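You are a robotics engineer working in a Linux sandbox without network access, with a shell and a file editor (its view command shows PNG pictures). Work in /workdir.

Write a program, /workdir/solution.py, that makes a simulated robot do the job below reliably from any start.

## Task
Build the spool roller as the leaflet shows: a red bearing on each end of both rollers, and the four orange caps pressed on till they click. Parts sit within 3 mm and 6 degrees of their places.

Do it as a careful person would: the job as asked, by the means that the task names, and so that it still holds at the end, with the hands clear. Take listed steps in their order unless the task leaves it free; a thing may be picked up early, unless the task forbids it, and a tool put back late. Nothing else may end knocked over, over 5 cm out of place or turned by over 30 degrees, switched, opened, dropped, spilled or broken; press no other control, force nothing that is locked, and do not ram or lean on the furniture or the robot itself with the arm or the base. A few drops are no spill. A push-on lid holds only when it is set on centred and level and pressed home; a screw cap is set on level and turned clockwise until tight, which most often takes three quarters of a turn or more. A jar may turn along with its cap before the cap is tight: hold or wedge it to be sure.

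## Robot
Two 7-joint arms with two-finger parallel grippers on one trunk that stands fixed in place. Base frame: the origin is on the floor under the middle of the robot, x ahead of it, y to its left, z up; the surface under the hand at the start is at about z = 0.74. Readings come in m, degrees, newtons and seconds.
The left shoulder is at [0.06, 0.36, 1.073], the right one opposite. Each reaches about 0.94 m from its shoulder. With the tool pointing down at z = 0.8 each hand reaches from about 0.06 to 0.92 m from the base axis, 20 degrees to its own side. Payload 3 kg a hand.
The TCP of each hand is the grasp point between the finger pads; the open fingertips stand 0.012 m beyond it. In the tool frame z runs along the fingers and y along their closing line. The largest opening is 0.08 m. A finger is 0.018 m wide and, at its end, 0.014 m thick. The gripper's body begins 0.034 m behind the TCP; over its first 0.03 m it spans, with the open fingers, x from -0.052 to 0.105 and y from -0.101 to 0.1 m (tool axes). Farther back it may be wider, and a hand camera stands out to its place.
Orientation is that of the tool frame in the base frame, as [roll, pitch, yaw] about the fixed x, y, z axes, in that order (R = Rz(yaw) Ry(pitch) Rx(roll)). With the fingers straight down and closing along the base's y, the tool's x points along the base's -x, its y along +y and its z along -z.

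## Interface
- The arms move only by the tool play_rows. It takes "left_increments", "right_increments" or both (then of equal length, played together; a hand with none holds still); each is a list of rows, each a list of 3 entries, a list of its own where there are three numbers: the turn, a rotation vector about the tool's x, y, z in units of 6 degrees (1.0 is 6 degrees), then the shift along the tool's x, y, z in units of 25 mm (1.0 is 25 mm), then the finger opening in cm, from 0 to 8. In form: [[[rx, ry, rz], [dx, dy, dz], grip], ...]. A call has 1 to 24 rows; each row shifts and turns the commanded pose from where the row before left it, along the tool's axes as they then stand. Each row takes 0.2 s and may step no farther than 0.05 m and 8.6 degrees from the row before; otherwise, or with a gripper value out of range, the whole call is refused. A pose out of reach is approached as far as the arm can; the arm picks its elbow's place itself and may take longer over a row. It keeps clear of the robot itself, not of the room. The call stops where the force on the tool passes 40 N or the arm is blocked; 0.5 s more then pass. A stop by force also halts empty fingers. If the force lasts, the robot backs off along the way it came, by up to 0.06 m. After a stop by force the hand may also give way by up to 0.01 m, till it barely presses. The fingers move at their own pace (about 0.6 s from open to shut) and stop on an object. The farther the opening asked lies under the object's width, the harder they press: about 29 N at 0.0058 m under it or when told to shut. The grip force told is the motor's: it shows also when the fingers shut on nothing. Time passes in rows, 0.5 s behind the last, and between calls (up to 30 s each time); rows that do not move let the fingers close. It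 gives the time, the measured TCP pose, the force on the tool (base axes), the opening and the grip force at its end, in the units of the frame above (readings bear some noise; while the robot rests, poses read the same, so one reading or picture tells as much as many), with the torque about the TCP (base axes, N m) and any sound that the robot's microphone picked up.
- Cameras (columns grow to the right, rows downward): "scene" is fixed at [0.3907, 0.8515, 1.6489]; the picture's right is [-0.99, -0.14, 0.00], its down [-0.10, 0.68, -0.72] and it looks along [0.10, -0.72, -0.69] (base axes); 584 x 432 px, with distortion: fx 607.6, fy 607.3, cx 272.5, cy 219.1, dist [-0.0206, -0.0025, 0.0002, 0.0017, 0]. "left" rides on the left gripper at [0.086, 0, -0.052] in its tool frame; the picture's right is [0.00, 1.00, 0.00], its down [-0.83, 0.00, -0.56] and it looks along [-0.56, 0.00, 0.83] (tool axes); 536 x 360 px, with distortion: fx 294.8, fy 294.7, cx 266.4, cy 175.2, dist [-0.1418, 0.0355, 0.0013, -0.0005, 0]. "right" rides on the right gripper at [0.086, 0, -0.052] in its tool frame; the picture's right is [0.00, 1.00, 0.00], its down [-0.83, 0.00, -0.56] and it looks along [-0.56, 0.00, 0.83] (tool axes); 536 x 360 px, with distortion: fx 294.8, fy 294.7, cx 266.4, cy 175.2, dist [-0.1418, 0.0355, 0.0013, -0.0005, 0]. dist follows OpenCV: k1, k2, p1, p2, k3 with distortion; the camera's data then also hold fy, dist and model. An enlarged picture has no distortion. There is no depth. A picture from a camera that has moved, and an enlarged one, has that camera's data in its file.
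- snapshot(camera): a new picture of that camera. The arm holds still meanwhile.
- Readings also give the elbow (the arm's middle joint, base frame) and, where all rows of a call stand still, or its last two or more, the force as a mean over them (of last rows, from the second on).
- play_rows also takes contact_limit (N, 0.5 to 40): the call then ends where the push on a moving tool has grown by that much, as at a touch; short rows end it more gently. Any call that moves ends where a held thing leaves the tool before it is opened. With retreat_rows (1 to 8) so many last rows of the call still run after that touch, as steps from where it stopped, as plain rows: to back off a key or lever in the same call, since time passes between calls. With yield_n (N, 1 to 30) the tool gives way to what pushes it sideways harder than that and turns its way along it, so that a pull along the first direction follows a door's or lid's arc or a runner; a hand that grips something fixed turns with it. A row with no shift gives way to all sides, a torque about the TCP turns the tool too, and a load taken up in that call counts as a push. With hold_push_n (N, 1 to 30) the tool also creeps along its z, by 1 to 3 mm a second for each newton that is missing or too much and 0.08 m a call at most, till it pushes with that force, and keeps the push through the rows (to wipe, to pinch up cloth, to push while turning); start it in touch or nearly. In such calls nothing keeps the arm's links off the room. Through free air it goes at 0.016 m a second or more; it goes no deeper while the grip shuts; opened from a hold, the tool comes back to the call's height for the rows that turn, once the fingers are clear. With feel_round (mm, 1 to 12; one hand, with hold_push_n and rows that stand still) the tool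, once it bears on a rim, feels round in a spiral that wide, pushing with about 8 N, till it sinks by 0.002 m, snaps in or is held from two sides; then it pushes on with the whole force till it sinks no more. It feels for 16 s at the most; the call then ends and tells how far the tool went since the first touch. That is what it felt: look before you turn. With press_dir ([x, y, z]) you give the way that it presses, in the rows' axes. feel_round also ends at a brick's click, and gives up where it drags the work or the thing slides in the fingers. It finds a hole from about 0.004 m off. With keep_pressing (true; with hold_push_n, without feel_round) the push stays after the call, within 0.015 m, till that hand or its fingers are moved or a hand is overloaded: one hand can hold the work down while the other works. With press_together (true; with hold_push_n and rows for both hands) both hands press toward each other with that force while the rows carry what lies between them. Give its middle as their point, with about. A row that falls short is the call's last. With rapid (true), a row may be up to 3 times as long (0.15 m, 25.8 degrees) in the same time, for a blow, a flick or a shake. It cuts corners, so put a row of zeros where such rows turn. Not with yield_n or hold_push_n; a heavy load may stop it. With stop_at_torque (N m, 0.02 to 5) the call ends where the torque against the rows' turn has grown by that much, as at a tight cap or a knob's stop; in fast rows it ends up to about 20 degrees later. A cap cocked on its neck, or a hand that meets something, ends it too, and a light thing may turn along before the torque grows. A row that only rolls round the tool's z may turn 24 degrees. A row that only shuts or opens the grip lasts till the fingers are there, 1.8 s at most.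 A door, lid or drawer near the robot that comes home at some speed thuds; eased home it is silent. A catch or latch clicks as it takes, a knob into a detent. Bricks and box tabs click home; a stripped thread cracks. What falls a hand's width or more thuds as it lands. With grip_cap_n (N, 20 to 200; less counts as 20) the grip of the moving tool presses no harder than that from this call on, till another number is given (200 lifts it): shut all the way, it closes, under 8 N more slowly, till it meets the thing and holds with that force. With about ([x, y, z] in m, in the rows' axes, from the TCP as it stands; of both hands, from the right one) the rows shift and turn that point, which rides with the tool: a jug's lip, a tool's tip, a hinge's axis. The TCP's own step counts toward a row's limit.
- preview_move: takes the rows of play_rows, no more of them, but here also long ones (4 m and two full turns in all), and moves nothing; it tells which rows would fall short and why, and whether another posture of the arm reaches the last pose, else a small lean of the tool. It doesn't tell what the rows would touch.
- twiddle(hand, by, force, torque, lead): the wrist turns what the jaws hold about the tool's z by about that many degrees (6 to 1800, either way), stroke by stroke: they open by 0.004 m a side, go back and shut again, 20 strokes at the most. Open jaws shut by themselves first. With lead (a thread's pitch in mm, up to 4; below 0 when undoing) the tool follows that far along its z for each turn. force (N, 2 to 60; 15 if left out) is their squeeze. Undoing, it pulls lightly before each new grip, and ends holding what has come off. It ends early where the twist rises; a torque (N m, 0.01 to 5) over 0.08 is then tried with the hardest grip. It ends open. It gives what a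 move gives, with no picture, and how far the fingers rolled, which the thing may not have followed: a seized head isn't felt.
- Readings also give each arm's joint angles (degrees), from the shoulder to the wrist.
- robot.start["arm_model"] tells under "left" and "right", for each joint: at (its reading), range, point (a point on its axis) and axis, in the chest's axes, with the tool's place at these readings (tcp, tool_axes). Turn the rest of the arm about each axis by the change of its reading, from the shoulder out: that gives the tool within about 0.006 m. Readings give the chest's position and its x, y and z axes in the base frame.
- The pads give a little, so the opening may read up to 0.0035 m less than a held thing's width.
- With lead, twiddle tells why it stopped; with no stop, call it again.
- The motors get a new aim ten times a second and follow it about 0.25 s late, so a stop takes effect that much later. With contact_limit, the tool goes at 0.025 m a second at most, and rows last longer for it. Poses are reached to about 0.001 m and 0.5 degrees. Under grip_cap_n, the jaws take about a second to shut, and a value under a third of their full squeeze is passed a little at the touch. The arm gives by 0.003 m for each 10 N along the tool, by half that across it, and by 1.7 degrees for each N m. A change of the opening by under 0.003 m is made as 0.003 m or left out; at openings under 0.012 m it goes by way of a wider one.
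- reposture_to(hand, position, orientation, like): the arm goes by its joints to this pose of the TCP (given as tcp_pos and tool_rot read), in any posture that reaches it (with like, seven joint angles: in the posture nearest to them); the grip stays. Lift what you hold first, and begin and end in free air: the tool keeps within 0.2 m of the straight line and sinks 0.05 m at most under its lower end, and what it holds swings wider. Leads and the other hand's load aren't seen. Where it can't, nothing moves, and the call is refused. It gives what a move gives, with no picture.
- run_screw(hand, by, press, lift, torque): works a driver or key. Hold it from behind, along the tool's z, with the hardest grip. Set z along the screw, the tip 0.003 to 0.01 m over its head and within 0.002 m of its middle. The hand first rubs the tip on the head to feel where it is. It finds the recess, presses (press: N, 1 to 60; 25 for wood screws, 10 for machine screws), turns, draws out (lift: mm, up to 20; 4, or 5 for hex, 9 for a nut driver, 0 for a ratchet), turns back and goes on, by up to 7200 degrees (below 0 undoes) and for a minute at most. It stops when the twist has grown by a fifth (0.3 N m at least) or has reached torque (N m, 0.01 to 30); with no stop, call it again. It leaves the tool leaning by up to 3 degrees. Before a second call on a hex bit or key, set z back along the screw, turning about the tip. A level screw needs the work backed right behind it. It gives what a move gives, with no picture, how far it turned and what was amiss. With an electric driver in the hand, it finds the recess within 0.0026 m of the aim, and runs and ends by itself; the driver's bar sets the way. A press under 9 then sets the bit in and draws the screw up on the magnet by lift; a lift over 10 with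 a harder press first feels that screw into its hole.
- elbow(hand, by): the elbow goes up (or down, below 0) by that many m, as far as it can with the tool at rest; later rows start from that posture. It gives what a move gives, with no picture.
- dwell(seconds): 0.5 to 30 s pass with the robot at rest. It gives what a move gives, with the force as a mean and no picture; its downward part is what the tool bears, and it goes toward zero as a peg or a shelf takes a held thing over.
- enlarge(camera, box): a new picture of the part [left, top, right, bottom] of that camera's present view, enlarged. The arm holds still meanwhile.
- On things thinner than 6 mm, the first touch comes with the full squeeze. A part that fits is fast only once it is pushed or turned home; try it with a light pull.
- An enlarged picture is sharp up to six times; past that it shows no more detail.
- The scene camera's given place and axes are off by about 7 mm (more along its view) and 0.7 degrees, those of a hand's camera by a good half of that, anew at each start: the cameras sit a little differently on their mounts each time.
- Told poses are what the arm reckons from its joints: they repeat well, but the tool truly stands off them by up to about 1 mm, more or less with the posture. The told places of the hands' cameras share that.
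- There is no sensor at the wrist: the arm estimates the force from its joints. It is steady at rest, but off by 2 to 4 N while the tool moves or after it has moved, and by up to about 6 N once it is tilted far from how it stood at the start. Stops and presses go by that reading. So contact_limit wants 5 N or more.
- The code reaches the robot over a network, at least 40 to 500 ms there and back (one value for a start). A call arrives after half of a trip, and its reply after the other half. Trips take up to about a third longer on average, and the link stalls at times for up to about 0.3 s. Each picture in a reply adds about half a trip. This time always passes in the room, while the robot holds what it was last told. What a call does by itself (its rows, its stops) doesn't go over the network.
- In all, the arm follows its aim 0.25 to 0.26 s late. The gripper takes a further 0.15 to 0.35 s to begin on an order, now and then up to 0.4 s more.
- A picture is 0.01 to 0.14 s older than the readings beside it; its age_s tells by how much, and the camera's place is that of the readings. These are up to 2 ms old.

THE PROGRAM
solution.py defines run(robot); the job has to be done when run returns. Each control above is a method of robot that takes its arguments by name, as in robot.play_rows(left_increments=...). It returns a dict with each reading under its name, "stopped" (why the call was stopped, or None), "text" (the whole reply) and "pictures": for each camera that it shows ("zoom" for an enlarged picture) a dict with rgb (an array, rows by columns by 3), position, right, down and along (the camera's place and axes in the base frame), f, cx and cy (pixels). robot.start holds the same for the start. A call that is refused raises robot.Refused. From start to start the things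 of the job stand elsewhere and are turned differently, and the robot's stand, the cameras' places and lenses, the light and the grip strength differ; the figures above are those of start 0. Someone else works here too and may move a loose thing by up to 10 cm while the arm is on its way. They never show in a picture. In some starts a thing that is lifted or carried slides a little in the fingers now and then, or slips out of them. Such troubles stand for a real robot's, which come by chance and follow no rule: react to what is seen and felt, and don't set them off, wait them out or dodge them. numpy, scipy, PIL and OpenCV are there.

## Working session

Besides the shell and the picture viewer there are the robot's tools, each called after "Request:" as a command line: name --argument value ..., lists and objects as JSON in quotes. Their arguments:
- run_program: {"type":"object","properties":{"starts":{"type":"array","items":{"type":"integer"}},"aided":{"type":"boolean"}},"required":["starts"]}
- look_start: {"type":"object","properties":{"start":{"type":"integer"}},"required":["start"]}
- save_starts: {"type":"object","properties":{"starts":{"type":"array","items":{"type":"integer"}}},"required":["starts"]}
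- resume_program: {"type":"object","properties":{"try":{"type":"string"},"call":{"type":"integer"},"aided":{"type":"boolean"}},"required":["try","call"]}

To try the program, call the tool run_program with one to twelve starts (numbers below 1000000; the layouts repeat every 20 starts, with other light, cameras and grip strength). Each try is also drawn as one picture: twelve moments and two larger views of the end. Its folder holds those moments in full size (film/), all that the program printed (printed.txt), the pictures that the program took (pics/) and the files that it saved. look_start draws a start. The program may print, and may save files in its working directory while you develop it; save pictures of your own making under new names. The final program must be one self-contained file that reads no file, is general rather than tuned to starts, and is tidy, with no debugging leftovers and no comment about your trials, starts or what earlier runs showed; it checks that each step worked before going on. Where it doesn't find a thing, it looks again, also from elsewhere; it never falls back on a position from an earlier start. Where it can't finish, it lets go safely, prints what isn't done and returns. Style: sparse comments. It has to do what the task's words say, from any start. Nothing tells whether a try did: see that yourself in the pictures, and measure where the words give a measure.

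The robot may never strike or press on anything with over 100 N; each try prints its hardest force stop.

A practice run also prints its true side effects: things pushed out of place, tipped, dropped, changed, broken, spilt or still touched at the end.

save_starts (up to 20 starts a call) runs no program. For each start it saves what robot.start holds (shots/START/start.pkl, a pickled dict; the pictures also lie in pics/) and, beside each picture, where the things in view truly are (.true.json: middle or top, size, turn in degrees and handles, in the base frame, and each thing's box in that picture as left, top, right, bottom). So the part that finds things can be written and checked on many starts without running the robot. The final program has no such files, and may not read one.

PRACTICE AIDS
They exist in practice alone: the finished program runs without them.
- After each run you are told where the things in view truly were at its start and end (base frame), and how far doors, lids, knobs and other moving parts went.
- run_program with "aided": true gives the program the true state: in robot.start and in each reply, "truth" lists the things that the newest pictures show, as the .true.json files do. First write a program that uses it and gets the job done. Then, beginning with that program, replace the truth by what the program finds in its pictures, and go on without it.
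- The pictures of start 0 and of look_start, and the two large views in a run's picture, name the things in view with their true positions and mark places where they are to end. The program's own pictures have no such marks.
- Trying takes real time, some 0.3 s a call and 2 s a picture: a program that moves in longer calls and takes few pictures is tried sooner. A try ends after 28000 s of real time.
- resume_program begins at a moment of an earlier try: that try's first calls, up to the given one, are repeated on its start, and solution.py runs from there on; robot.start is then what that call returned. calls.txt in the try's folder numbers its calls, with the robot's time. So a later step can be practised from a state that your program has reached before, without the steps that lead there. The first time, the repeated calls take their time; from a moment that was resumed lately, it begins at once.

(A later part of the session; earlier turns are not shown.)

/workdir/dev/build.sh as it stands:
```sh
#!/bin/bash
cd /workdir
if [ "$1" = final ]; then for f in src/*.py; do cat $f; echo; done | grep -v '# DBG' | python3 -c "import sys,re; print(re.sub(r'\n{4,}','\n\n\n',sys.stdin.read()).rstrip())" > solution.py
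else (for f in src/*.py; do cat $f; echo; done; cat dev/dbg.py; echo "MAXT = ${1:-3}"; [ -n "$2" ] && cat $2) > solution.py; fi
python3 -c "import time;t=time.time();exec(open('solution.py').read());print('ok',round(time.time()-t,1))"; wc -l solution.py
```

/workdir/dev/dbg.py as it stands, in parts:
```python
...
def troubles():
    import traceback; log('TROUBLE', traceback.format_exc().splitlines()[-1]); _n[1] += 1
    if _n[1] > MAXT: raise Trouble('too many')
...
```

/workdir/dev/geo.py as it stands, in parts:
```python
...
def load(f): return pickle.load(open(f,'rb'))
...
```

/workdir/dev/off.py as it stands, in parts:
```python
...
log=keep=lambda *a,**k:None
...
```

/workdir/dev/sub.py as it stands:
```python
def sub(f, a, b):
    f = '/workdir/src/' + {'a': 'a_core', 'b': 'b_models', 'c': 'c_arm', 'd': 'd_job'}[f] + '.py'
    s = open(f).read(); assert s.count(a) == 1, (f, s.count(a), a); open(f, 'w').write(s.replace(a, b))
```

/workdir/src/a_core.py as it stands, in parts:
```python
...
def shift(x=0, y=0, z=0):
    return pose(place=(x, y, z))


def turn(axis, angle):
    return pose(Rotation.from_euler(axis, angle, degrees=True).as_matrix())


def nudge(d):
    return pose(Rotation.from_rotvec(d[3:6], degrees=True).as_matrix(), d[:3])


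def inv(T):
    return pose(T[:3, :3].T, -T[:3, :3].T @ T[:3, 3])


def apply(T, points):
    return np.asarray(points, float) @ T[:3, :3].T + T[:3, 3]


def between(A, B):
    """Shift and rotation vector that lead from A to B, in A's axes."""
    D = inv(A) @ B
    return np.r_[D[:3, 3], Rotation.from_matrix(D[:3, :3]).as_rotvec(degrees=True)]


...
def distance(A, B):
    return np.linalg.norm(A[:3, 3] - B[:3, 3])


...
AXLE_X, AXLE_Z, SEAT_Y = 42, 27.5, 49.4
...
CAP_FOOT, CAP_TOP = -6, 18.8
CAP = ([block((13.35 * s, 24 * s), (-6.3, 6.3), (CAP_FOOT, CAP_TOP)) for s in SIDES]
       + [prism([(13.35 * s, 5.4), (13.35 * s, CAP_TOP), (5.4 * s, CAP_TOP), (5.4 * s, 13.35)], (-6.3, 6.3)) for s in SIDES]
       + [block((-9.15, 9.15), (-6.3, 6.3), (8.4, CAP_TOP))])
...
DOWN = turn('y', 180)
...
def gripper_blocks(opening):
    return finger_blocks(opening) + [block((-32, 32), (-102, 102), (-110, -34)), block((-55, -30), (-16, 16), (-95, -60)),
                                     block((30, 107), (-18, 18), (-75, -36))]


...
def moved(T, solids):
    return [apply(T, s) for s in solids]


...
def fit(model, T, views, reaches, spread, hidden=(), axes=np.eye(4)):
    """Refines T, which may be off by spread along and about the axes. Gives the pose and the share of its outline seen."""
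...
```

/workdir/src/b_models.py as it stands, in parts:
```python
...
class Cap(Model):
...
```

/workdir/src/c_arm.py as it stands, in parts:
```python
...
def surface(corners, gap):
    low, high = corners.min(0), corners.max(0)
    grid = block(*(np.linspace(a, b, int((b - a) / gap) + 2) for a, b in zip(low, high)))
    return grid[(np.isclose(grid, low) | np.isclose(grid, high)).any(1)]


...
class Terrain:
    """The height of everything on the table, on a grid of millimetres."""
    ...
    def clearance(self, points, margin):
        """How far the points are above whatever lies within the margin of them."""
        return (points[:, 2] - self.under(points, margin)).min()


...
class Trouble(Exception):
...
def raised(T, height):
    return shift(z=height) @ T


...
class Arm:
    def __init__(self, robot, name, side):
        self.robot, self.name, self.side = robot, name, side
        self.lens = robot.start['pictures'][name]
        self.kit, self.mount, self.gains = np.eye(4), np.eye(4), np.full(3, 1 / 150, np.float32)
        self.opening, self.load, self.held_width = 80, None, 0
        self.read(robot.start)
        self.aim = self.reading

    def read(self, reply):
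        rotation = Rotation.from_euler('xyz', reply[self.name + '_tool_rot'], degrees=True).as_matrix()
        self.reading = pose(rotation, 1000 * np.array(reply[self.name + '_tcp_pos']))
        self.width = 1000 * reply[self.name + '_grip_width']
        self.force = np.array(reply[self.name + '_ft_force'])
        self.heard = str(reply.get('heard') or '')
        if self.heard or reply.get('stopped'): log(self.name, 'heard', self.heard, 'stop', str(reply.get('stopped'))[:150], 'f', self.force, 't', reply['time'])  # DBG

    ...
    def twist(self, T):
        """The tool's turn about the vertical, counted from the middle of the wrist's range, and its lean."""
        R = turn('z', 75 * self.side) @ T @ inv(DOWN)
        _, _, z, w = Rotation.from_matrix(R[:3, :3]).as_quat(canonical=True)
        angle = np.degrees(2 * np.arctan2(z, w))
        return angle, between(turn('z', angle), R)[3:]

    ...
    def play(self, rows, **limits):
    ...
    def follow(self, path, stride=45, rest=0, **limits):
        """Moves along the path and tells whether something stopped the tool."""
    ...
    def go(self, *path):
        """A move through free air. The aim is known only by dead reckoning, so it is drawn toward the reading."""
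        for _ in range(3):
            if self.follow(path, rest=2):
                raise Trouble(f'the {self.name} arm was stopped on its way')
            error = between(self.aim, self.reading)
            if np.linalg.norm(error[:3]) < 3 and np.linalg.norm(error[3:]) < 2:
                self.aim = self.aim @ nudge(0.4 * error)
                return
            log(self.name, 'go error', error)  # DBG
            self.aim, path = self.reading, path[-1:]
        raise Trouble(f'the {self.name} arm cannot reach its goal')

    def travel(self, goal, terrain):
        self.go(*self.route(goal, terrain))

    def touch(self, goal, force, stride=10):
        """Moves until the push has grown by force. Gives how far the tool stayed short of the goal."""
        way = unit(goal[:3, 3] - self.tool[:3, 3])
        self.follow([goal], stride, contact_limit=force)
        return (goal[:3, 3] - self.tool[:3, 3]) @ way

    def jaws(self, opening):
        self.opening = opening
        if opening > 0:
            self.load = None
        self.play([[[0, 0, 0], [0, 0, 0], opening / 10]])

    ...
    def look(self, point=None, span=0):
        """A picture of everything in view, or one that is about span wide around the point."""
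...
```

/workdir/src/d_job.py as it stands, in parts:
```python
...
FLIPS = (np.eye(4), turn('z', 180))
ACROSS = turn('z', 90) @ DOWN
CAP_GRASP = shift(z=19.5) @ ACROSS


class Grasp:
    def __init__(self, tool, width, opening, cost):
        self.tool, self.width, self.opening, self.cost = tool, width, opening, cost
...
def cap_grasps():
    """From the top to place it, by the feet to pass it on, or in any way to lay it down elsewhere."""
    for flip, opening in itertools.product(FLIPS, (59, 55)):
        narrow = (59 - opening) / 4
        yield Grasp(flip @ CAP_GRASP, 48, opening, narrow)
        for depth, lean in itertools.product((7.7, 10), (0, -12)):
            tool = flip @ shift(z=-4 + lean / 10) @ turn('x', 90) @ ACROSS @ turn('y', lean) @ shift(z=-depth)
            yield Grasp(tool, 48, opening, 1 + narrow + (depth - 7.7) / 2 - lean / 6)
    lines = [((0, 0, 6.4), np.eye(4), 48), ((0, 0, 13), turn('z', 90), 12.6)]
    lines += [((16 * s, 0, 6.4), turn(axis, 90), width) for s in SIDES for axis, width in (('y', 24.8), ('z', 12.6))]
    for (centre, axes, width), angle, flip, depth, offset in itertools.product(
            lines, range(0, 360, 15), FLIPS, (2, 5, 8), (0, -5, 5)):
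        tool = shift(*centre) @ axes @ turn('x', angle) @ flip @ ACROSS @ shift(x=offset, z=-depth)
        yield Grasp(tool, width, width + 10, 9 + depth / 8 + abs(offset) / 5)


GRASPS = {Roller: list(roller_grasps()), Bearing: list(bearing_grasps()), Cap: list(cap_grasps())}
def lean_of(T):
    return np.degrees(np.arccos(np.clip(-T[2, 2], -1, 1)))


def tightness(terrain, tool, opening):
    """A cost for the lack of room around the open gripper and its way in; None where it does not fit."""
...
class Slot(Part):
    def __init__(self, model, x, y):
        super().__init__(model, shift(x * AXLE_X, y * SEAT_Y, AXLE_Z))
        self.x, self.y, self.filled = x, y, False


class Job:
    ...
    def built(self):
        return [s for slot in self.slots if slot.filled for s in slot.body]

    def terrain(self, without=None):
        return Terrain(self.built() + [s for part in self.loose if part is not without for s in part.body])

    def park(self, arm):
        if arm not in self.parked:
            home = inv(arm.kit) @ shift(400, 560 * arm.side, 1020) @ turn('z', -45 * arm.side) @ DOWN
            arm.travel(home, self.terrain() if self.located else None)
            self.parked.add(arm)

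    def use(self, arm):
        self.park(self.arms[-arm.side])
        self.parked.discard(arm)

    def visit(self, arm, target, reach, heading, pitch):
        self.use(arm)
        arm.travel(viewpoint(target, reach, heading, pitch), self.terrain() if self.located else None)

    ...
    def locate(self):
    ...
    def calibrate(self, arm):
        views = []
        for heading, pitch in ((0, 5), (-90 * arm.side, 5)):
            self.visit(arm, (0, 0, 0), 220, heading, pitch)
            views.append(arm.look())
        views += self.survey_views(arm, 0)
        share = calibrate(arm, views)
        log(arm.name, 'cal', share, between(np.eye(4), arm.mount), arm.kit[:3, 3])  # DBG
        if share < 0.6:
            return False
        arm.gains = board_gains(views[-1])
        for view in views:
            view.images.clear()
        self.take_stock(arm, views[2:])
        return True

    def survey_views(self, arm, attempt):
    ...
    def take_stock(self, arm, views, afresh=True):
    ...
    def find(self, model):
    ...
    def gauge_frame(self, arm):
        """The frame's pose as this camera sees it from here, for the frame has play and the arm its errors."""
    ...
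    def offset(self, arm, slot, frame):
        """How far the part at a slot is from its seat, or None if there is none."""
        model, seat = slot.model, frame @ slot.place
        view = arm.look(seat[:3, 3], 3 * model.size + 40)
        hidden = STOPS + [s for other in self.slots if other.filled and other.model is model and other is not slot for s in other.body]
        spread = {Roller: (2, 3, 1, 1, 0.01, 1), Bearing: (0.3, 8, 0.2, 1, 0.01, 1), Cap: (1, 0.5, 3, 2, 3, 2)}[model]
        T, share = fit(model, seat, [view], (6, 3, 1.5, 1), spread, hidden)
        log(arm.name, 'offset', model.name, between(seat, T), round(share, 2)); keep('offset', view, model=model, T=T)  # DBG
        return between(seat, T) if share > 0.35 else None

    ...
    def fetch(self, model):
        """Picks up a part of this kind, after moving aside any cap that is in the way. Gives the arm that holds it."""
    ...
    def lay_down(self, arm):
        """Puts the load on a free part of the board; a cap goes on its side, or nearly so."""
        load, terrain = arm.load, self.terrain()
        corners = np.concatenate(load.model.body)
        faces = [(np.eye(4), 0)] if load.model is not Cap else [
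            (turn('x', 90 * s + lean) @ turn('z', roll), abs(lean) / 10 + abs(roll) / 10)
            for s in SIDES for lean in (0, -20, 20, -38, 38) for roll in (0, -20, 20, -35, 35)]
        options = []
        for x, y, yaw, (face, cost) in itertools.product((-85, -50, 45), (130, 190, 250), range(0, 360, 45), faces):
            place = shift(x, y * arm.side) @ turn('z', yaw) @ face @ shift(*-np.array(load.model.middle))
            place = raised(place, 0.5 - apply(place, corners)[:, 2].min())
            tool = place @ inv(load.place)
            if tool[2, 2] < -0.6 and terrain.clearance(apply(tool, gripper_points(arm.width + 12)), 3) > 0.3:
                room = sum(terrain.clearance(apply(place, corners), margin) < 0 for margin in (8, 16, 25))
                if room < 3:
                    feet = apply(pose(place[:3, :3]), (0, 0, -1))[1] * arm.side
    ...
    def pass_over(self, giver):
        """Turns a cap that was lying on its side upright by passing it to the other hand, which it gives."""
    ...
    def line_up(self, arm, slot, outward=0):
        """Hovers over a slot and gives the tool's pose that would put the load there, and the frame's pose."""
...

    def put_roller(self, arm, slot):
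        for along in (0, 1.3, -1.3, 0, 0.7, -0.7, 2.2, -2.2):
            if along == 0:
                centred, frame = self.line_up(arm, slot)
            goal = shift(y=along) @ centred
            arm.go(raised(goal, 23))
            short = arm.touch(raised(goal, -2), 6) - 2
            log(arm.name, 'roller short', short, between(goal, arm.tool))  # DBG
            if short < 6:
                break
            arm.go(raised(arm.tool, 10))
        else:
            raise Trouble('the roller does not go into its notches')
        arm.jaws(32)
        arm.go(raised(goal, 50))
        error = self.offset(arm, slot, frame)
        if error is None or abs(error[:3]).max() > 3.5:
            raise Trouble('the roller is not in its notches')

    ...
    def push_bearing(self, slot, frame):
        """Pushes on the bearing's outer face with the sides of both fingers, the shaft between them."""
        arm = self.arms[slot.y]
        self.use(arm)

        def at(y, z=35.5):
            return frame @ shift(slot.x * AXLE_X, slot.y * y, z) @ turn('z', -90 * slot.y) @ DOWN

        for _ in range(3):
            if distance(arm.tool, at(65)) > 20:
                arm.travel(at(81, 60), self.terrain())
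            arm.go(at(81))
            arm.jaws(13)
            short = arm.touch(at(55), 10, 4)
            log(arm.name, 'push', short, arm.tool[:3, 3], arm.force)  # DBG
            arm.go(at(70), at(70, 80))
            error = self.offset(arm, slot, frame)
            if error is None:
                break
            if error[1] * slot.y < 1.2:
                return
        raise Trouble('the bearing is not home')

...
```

View /workdir/pics/m.png

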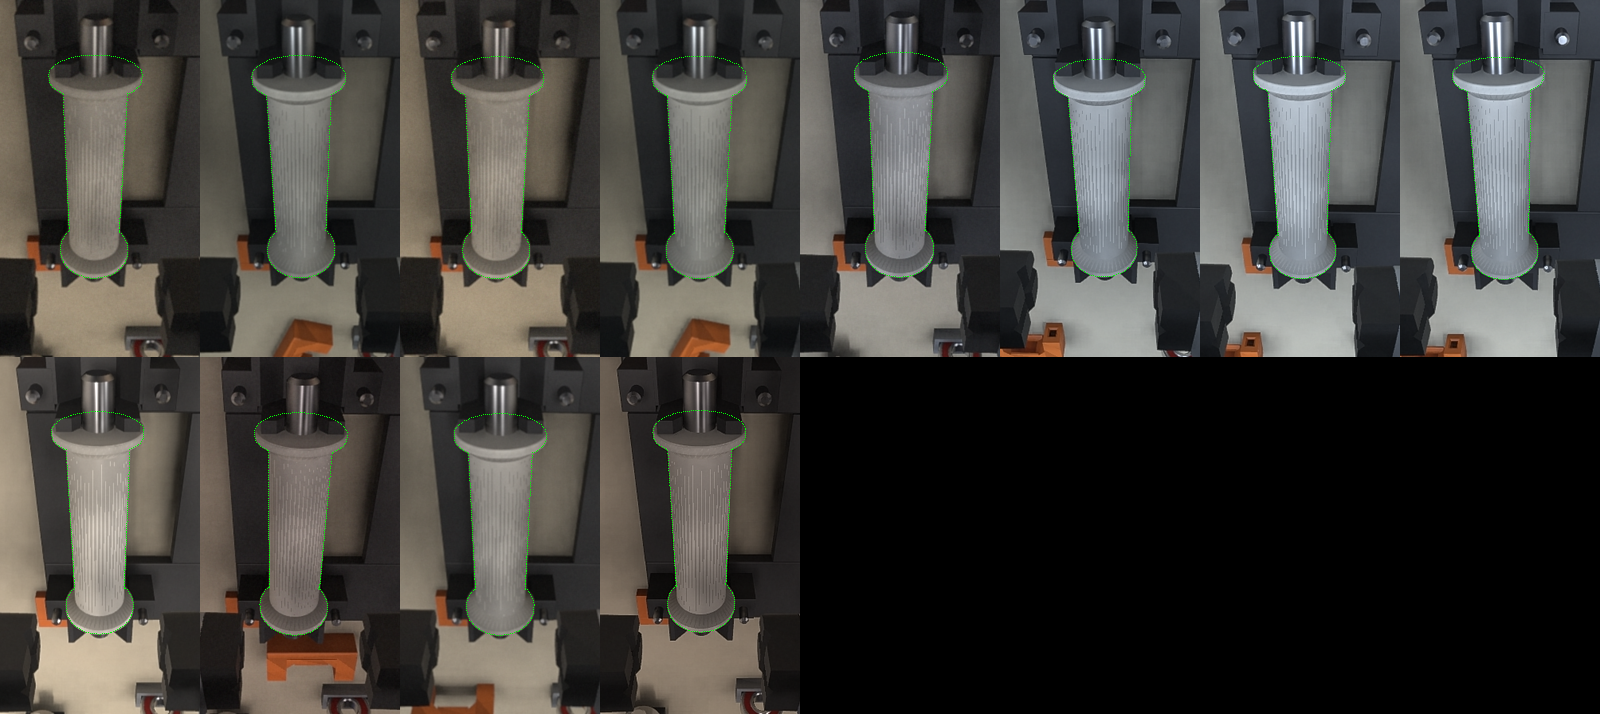

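```bash
cd /workdir/dev && python3 - <<'EOF'
from sub import sub
# arm
sub('c', """        self.read(robot.start)
        self.aim = self.reading
""", """        self.heard = ''
        self.read(robot.start)
        self.aim = self.home = self.reading
""")
sub('c', """        self.heard = str(reply.get('heard') or '')
        if self.heard or reply.get('stopped'): log(self.name, 'heard', self.heard, 'stop', str(reply.get('stopped'))[:150],""", """        self.heard += str(reply.get('heard') or '')
        if reply.get('heard') or reply.get('stopped') and 'as was asked' not in reply['stopped']: log(self.name, 'heard', reply.get('heard'), 'stop', str(reply.get('stopped'))[:150],""")
sub('c', """        for _ in range(3):
            if self.follow(path, rest=2):
""", """        last = between(path[-1], path[-2] if len(path) > 1 else inv(self.kit) @ self.aim)
        if np.linalg.norm(last[:3]) > 14:
            path = (*path[:-1], path[-1] @ nudge(last * 6 / np.linalg.norm(last[:3])), path[-1])
        for _ in range(3):
            if self.follow(path, rest=2):
""")
sub('c', '"""A move through free air. The aim', '"""A move through free air that ends slowly. The aim')
sub('c', """    def jaws(self, opening):""", """    def feel_round(self):
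        self.play([[[0, 0, 0], [0, 0, 0], self.opening / 10]] * 2, hold_push_n=8, feel_round=2.5)
        self.aim = self.reading

    def jaws(self, opening):""")
# grasps
sub('d', """CAP_GRASP = shift(z=19.5) @ ACROSS
""", """CAP_GRASP = shift(z=19.5) @ ACROSS
# Ways to set a cap down, with their costs: upright, or near enough to its side to fall onto it.
CAP_FACES = [(np.eye(4), 0)] + [(turn('x', 90 * s + lean) @ turn('z', roll), (abs(lean) + abs(roll)) / 12) for s in SIDES
                                for lean in (0, -15, 15, -30, 30, -42, 42) for roll in (0, -20, 20, -35, 35)]
""")
sub('d', """    for (centre, axes, width), angle""", """    ups, costs = np.array([face[2, :3] for face, _ in CAP_FACES]), np.array([cost for _, cost in CAP_FACES])
    floors = (np.concatenate(CAP) @ ups.T).min(0)
    for (centre, axes, width), angle""")
sub('d', """        yield Grasp(tool, width, width + 10, 9 + depth / 8 + abs(offset) / 5)
""", """        steepness = -ups @ tool[:3, 2]
        fits = (steepness > 0.7) & ((apply(tool, np.concatenate(gripper_blocks(width + 12))) @ ups.T).min(0) > floors + 2)
        if fits.any():
            yield Grasp(tool, width, width + 10, 9 + depth / 8 + abs(offset) / 5 + (costs + 8 * (1 - steepness))[fits].min() / 2)
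""")
sub('d', """        faces = [(np.eye(4), 0)] if load.model is not Cap else [
            (turn('x', 90 * s + lean) @ turn('z', roll), abs(lean) / 10 + abs(roll) / 10)
            for s in SIDES for lean in (0, -20, 20, -38, 38) for roll in (0, -20, 20, -35, 35)]
""", """        faces = CAP_FACES if load.model is Cap else [(np.eye(4), 0)]
""")
sub('d', '"""Puts the load on a free part of the board; a cap goes on its side, or nearly so."""', '"""Puts the load on a free part of the board."""')
sub('d', """        self.x, self.y, self.filled = x, y, False
""", """        self.x, self.y, self.filled, self.clicked = x, y, False, False

    def holds(self, part):
        \"\"\"Whether the part is so nearly in place that a push will do the rest.\"\"\"
        x, y, z = part.place[:3, 3] - self.place[:3, 3]
        square = abs(part.place[1, 1]) > 0.97 and part.place[2, 2] > 0.97
        outward = 20 if self.model is Bearing else 5
        return part.model is self.model and square and abs(x) < 4 and abs(z) < 4 and -5 < y * (self.y or 1) < outward
""")
sub('d', """        views = []
        for heading, pitch in ((0, 5), (-90 * arm.side, 5)):
            self.visit(arm, (0, 0, 0), 220, heading, pitch)
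            views.append(arm.look())
        views += self.survey_views(arm, 0)
""", """        self.visit(arm, (0, 0, 0), 220, 0, 5)
        views = [arm.look(), *self.survey_views(arm, 0)]
""")
sub('d', "self.take_stock(arm, views[2:])", "self.take_stock(arm, views[1:])")
sub('d', """        views = []
        for station in stations:
""", """        self.visit(arm, (0, 15 * s, 0), 200, (-90, -55, -125)[attempt] * s, 5)
        views = [arm.look()]
        for station in stations:
""")
sub('d', "T, share = fit(model, seat, [view], (6, 3, 1.5, 1), spread, hidden)", "T, share = fit(model, seat, [view], (6, 3, 1.5, 1), spread, hidden + (moved(arm.tool, arm.load.body) if arm.load else []))")
sub('d', "{Roller: (2, 3, 1, 1, 0.01, 1),", "{Roller: (2, 3, 0.4, 1, 0.01, 1),")
s = open('../src/d_job.py').read()
i = s.index("    def put_roller(self, arm, slot):")
s = s[:i] + '''    def hover(self, slot):
        arm = self.arms[slot.y or 1]
        self.use(arm)
        arm.travel(shift(slot.x * AXLE_X, slot.y * 55, 90) @ turn('z', -90 * arm.side) @ DOWN, self.terrain())
        return arm, self.gauge_frame(arm)

    def put_roller(self, arm, slot):
        for along in (0, 1.3, -1.3, 0, 0.7, -0.7, 2.2, -2.2):
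            if along == 0:
                centred, frame = self.line_up(arm, slot)
            goal = shift(y=along) @ centred
            arm.go(raised(goal, 25))
            short = arm.touch(raised(goal, -2), 6) - 2
            log(arm.name, 'roller short', short, between(goal, arm.tool))  # DBG
            if short < 6:
                break
            arm.go(raised(arm.tool, 10))
        else:
            raise Trouble('the roller does not go into its notches')
        arm.jaws(32)
        arm.go(raised(goal, 50))
        self.check_roller(slot, arm, frame)

    def check_roller(self, slot, arm, frame):
        error = self.offset(arm, slot, frame)
        if error is None or abs(error[:3]).max() > 3.5:
            raise Trouble('the roller is not in its notches')

    def put_bearing(self, arm, slot):
        goal, frame = self.line_up(arm, slot, 15.5)
        arm.go(raised(goal, 22))
        short = arm.touch(raised(goal, 0.2), 6)
        log(arm.name, 'bearing short', short, between(goal, arm.tool))  # DBG
        if short > 2.5:
            arm.go(raised(goal, 30))
            raise Trouble('the bearing does not go into its trough')
        arm.touch(shift(y=-7 * slot.y, z=0.2) @ goal, 8, 3)
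        arm.jaws(38)
        if arm.side != slot.y:
            arm.go(raised(arm.tool, 35))
            arm, frame = self.hover(slot)
        self.push_bearing(slot, arm, frame)

    def push_bearing(self, slot, arm, frame):
        """Pushes on the bearing's outer face with the sides of both fingers, the shaft between them."""
        def at(y, z=35.5):
            return frame @ shift(slot.x * AXLE_X, slot.y * y, z) @ turn('z', -90 * slot.y) @ DOWN

        for _ in range(3):
            if distance(arm.tool, at(60)) > 15 or abs(between(arm.tool, at(60))[3:]).max() > 8:
                arm.opening = 38
                arm.travel(at(86, 60), self.terrain())
            arm.go(at(86))
            arm.jaws(13)
            arm.touch(at(55), 10, 4)
            log(arm.name, 'push', arm.tool[:3, 3], arm.force)  # DBG
            arm.go(at(70), at(70, 80))
            error = self.offset(arm, slot, frame)
            if error is None:
                break
            if error[1] * slot.y < 1.2:
                return
        raise Trouble('the bearing is not home')

    def put_cap(self, arm, slot):
        arm.heard = ''
        for attempt in range(4):
            goal, frame = self.line_up(arm, slot)
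            if attempt == 0 and arm.side == slot.y:
                self.check_bearing(slot, arm, frame)
            arm.go(raised(goal, 12))
            short = arm.touch(raised(goal, -1), 7, 3) - 1
            log(arm.name, 'cap short', short, between(goal, arm.tool))  # DBG
            if 3 < short < 9:
                arm.feel_round()
                short = arm.tool[2, 3] - goal[2, 3]
                log(arm.name, 'felt', short, between(goal, arm.tool))  # DBG
            # A cap that is on its pins must not be pulled up, as the frame would come with it.
            if short <= 3.5:
                break
            arm.go(raised(arm.tool, 10))
        else:
            raise Trouble('the cap does not go onto its pins')
        arm.jaws(60)
        arm.go(raised(arm.tool, 22))
        self.press_cap(slot, arm, frame)

    def check_bearing(self, cap_slot, arm, frame):
        slot = next(s for s in self.slots if s.model is Bearing and (s.x, s.y) == (cap_slot.x, cap_slot.y))
        error = self.offset(arm, slot, frame)
        if error is None or error[1] * slot.y > 1.8:
            slot.filled = False
            raise Trouble('a bearing has left its seat')

    def press_cap(self, slot, arm, frame):
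        top = min((frame @ slot.place @ shift(z=CAP_TOP + 12) @ flip @ ACROSS for flip in FLIPS), key=lambda T: abs(arm.twist(T)[0]))
        arm.opening = 20
        arm.go(raised(top, 9))
        for force in (33, 38):
            arm.touch(raised(top, -20), force, 3)
            log(arm.name, 'press', arm.tool[2, 3] - top[2, 3], arm.force, arm.heard)  # DBG
            arm.go(raised(top, 9))
            slot.clicked |= 'snap' in arm.heard or 'click' in arm.heard
            if slot.clicked:
                break
        arm.heard = ''
        arm.go(raised(top, 40))
        error = self.offset(arm, slot, frame)
        if error is None or error[2] > (2.5 if slot.clicked else 0.5):
            raise Trouble('the cap has not clicked home')

    # ------------------------------------------------------------ the whole

    def fill_next(self):
        model = next(slot.model for slot in self.slots if not slot.filled)
        empty = [slot for slot in self.slots if slot.model is model and not slot.filled]
        for slot, part in itertools.product(empty, self.find(model)):
            if slot.holds(part) and (slot.misses < 2 or model is Cap):
                slot.misses += 1
                self.loose.remove(part)
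                {Roller: self.check_roller, Bearing: self.push_bearing, Cap: self.press_cap}[model](slot, *self.hover(slot))
                break
        else:
            arm = self.fetch(model)
            if model is Cap:
                cap = arm.load.place
                if abs(cap[1, 0]) > 0.98 and cap[0, 2] < -0.95 and cap[0, 3] < 0:
                    arm = self.pass_over(arm)
                elif abs(cap[1, 0]) < 0.98 or cap[2, 2] > -0.95 or cap[2, 3] < 17:
                    return self.lay_down(arm)
            slot = max(empty, key=lambda s: s.y * arm.side)
            slot.misses = 0
            {Roller: self.put_roller, Bearing: self.put_bearing, Cap: self.put_cap}[model](arm, slot)
        slot.filled = True
        log('=== filled', model.name, slot.x, slot.y)  # DBG

    def inspect(self):
        """A last look at the rollers and the caps, which hold the bearings in."""
        for arm in sorted(self.arms.values(), key=lambda arm: arm in self.parked):
            self.visit(arm, (0, 30 * arm.side, 30), 150, -90 * arm.side, 10)
            frame = self.gauge_frame(arm)
            for slot in self.slots:
                if (slot.model is Cap and slot.y == arm.side) or (slot.model is Roller and slot.x == arm.side):
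                    error = self.offset(arm, slot, frame)
                    slot.filled = error is not None and abs(error[:3]).max() < 3.5
        if not all(slot.filled for slot in self.slots):
            raise Trouble('a part is out of place')

    def recover(self):
        """Backs the hands away, empties them and forgets where the loose parts were."""
        self.stale = set(SIDES)
        for arm in sorted(self.arms.values(), key=lambda arm: arm.load is not None):
            if self.located and arm not in self.parked and (arm.tool[2, 3] < 70 or lean_of(arm.tool) > 35):
                arm.go(arm.tool @ shift(z=-35))
        for arm in self.arms.values():
            if arm.load:
                self.use(arm)
                self.lay_down(arm)

    def build(self):
        self.locate()
        best, setbacks, troubled = 0, 0, False
        while setbacks < 12:
            try:
                if troubled:
                    self.recover()
                troubled = False
                if all(slot.filled for slot in self.slots):
                    return self.inspect()
                self.fill_next()
            except Trouble as trouble:
                print(f'Starting a step over: {trouble}.')
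                troubles()  # DBG
                troubled, setbacks = True, setbacks + 1
            done = sum(slot.filled for slot in self.slots)
            best, setbacks = max(best, done), 0 if done > best else setbacks + 1
        raise Trouble('the work makes no headway')

    def withdraw(self):
        for arm in self.arms.values():
            self.park(arm)
        for arm in self.arms.values():
            arm.opening = 0 if arm.load else 80
            arm.travel(inv(arm.kit) @ arm.home, None)


def run(robot):
    job = Job(robot)
    for step in (job.build, job.recover, job.withdraw):
        try:
            step()
        except (Trouble, robot.Refused) as trouble:
            print(f'Giving up: {trouble}.')
    missing = [slot.model.name for slot in job.slots if not slot.filled]
    print('Not done: ' + ', '.join(missing) if missing else 'The spool roller is built.')
'''
open('../src/d_job.py', 'w').write(s)
EOF
./build.sh 3; cat > t12.py <<'EOF'
from off import *
print(len(GRASPS[Cap]))
for name,place in (('upside', shift(-147.5,253.5,6.8)@turn('z',-159+90)@turn('x',180)),('upright',shift(-70,200,6)),('end',shift(-70,200,24)@turn('y',90)),('lean',shift(-127,144,5)@turn('z',-70)@turn('x',61)@shift(z=-6.4))):
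    t=Terrain([]); o=[]
    for g in GRASPS[Cap]:
        tool=place@g.tool
        ti=tightness(t,tool,g.opening) if tool[2,2]<-.7 else None
        if ti is not None: o.append((round(g.cost+ti+lean_of(tool)/15,1),g.width,round(lean_of(tool)),round(g.cost,1)))
    print(name,len(o),sorted(o)[:5])
EOF
python3 t12.py
```

```text
ok 0.5
1369 solution.py
1046
upside 3 [(np.float64(16.9), 48, 45, np.float64(12.4)), (np.float64(21.9), 48, 15, np.float64(13.4)), (np.float64(22.4), 48, 30, np.float64(12.9))]
upright 260 [(np.float64(0.0), 48, 0, 0.0), (np.float64(0.0), 48, 0, 0.0), (np.float64(1.0), 48, 0, 1.0), (np.float64(1.0), 48, 0, 1.0), (np.float64(9.2), 12.6, 0, np.float64(9.2))]
end 74 [(np.float64(12.6), 24.8, 15, np.float64(11.6)), (np.float64(12.6), 24.8, 15, np.float64(11.6)), (np.float64(13.0), 24.8, 15, np.float64(12.0)), (np.float64(13.0), 24.8, 15, np.float64(12.0)), (np.float64(13.0), 24.8, 30, np.float64(11.0))]
lean 0 []
```

```bash
cd /workdir/dev && python3 - <<'EOF'
from sub import sub
sub('d', "-30, 30, -42, 42)", "-30, 30, -47, 47)")
sub('d', "steepness > 0.7)", "steepness > 0.66)")
sub('d', "FLIPS, (2, 5, 8), (0, -5, 5))", "FLIPS, (2, 5, 8, 11), (0, -5, 5))")
sub('d', "9 + depth / 8 + abs(offset) / 5", "9 + abs(depth - 4) / 6 + abs(offset) / 5")
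EOF
cat > t12.py <<'EOF'
from off import *
print(len(GRASPS[Cap]))
t=Terrain([]); P=np.concatenate([surface(c,1.5) for c in CAP[:2]+CAP[4:]])
def drop(T): return raised(T,-t.clearance(apply(T,P),0))
def opts(place):
    o=[]
    for g in GRASPS[Cap]:
        tool=place@g.tool
        ti=tightness(t,tool,g.opening) if tool[2,2]<-.7 else None
        if ti is not None: o.append((round(float(g.cost+ti+lean_of(tool)/15),1),g.width,round(lean_of(tool))))
    return len(o),sorted(o)[:3]
C=shift(z=-6.4)
for name,place in (('upside', shift(-147.5,253.5)@turn('z',-159+90)@turn('x',180)@C),('upside2', shift(-155,200)@turn('z',0)@turn('x',180)@C),('upside3', shift(-60,200)@turn('z',30)@turn('x',180)@C),('end',shift(-70,200,24)@turn('y',90)),
  ('lean',shift(-127,144,5)@turn('z',90)@turn('x',61)@C),('lean',shift(-127,144,5)@turn('z',90)@turn('x',-119)@C),('lean long',shift(-130,144,5)@turn('y',-25)@turn('x',90)@C),('lean diag',shift(-130,144,5)@turn('y',-25)@turn('z',45)@turn('x',90)@C),
  ('flat by edge',shift(-140,144)@turn('z',90)@turn('x',90)@C),('flat by edge',shift(-140,144)@turn('z',-90)@turn('x',90)@C),('flat by edge end',shift(-151,144)@turn('x',90)@C)):
    place=drop(place); print(name,apply(place,Cap.middle),*opts(place))
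EOF
python3 t12.py
```

```text
1606
upside [-147.5  253.5    0.4] 35 [(14.2, 48, 30), (14.6, 48, 45), (14.7, 48, 0)]
upside2 [-155.   200.     0.4] 17 [(15.3, 12.6, 30), (15.8, 12.6, 30), (16.3, 12.6, 30)]
upside3 [-60.  200.   12.4] 99 [(12.6, 48, 15), (12.6, 48, 15), (12.7, 48, 0)]
end [-63.6 200.   24. ] 109 [(12.6, 24.8, 15), (12.6, 24.8, 15), (12.7, 24.8, 15)]
lean [-127.    144.      5.86] 61 [(4.1, 48, 29), (5.1, 48, 29), (10.5, 48, 1)]
lean [-127.    144.      5.86] 67 [(2.9, 48, 29), (3.9, 48, 29), (4.1, 48, 17)]
lean long [-130.    144.      4.82] 139 [(10.4, 24.8, 5), (10.4, 24.8, 5), (10.7, 24.8, 10)]
lean diag [-130.    144.      4.83] 56 [(11.5, 24.8, 18), (11.5, 24.8, 18), (11.5, 24.8, 18)]
flat by edge [-140.   144.    -5.7] 27 [(1.0, 48, 0), (2.0, 48, 0), (2.1, 48, 0)]
flat by edge [-140.   144.    -5.7] 21 [(9.7, 48, 0), (9.7, 48, 0), (10.2, 48, 0)]
flat by edge end [-151.   144.    -5.7] 43 [(9.7, 24.8, 0), (9.7, 24.8, 0), (10.2, 24.8, 0)]
```

```bash
cd /workdir && dev/build.sh 3
```

```text
ok 0.4
1369 solution.py
```

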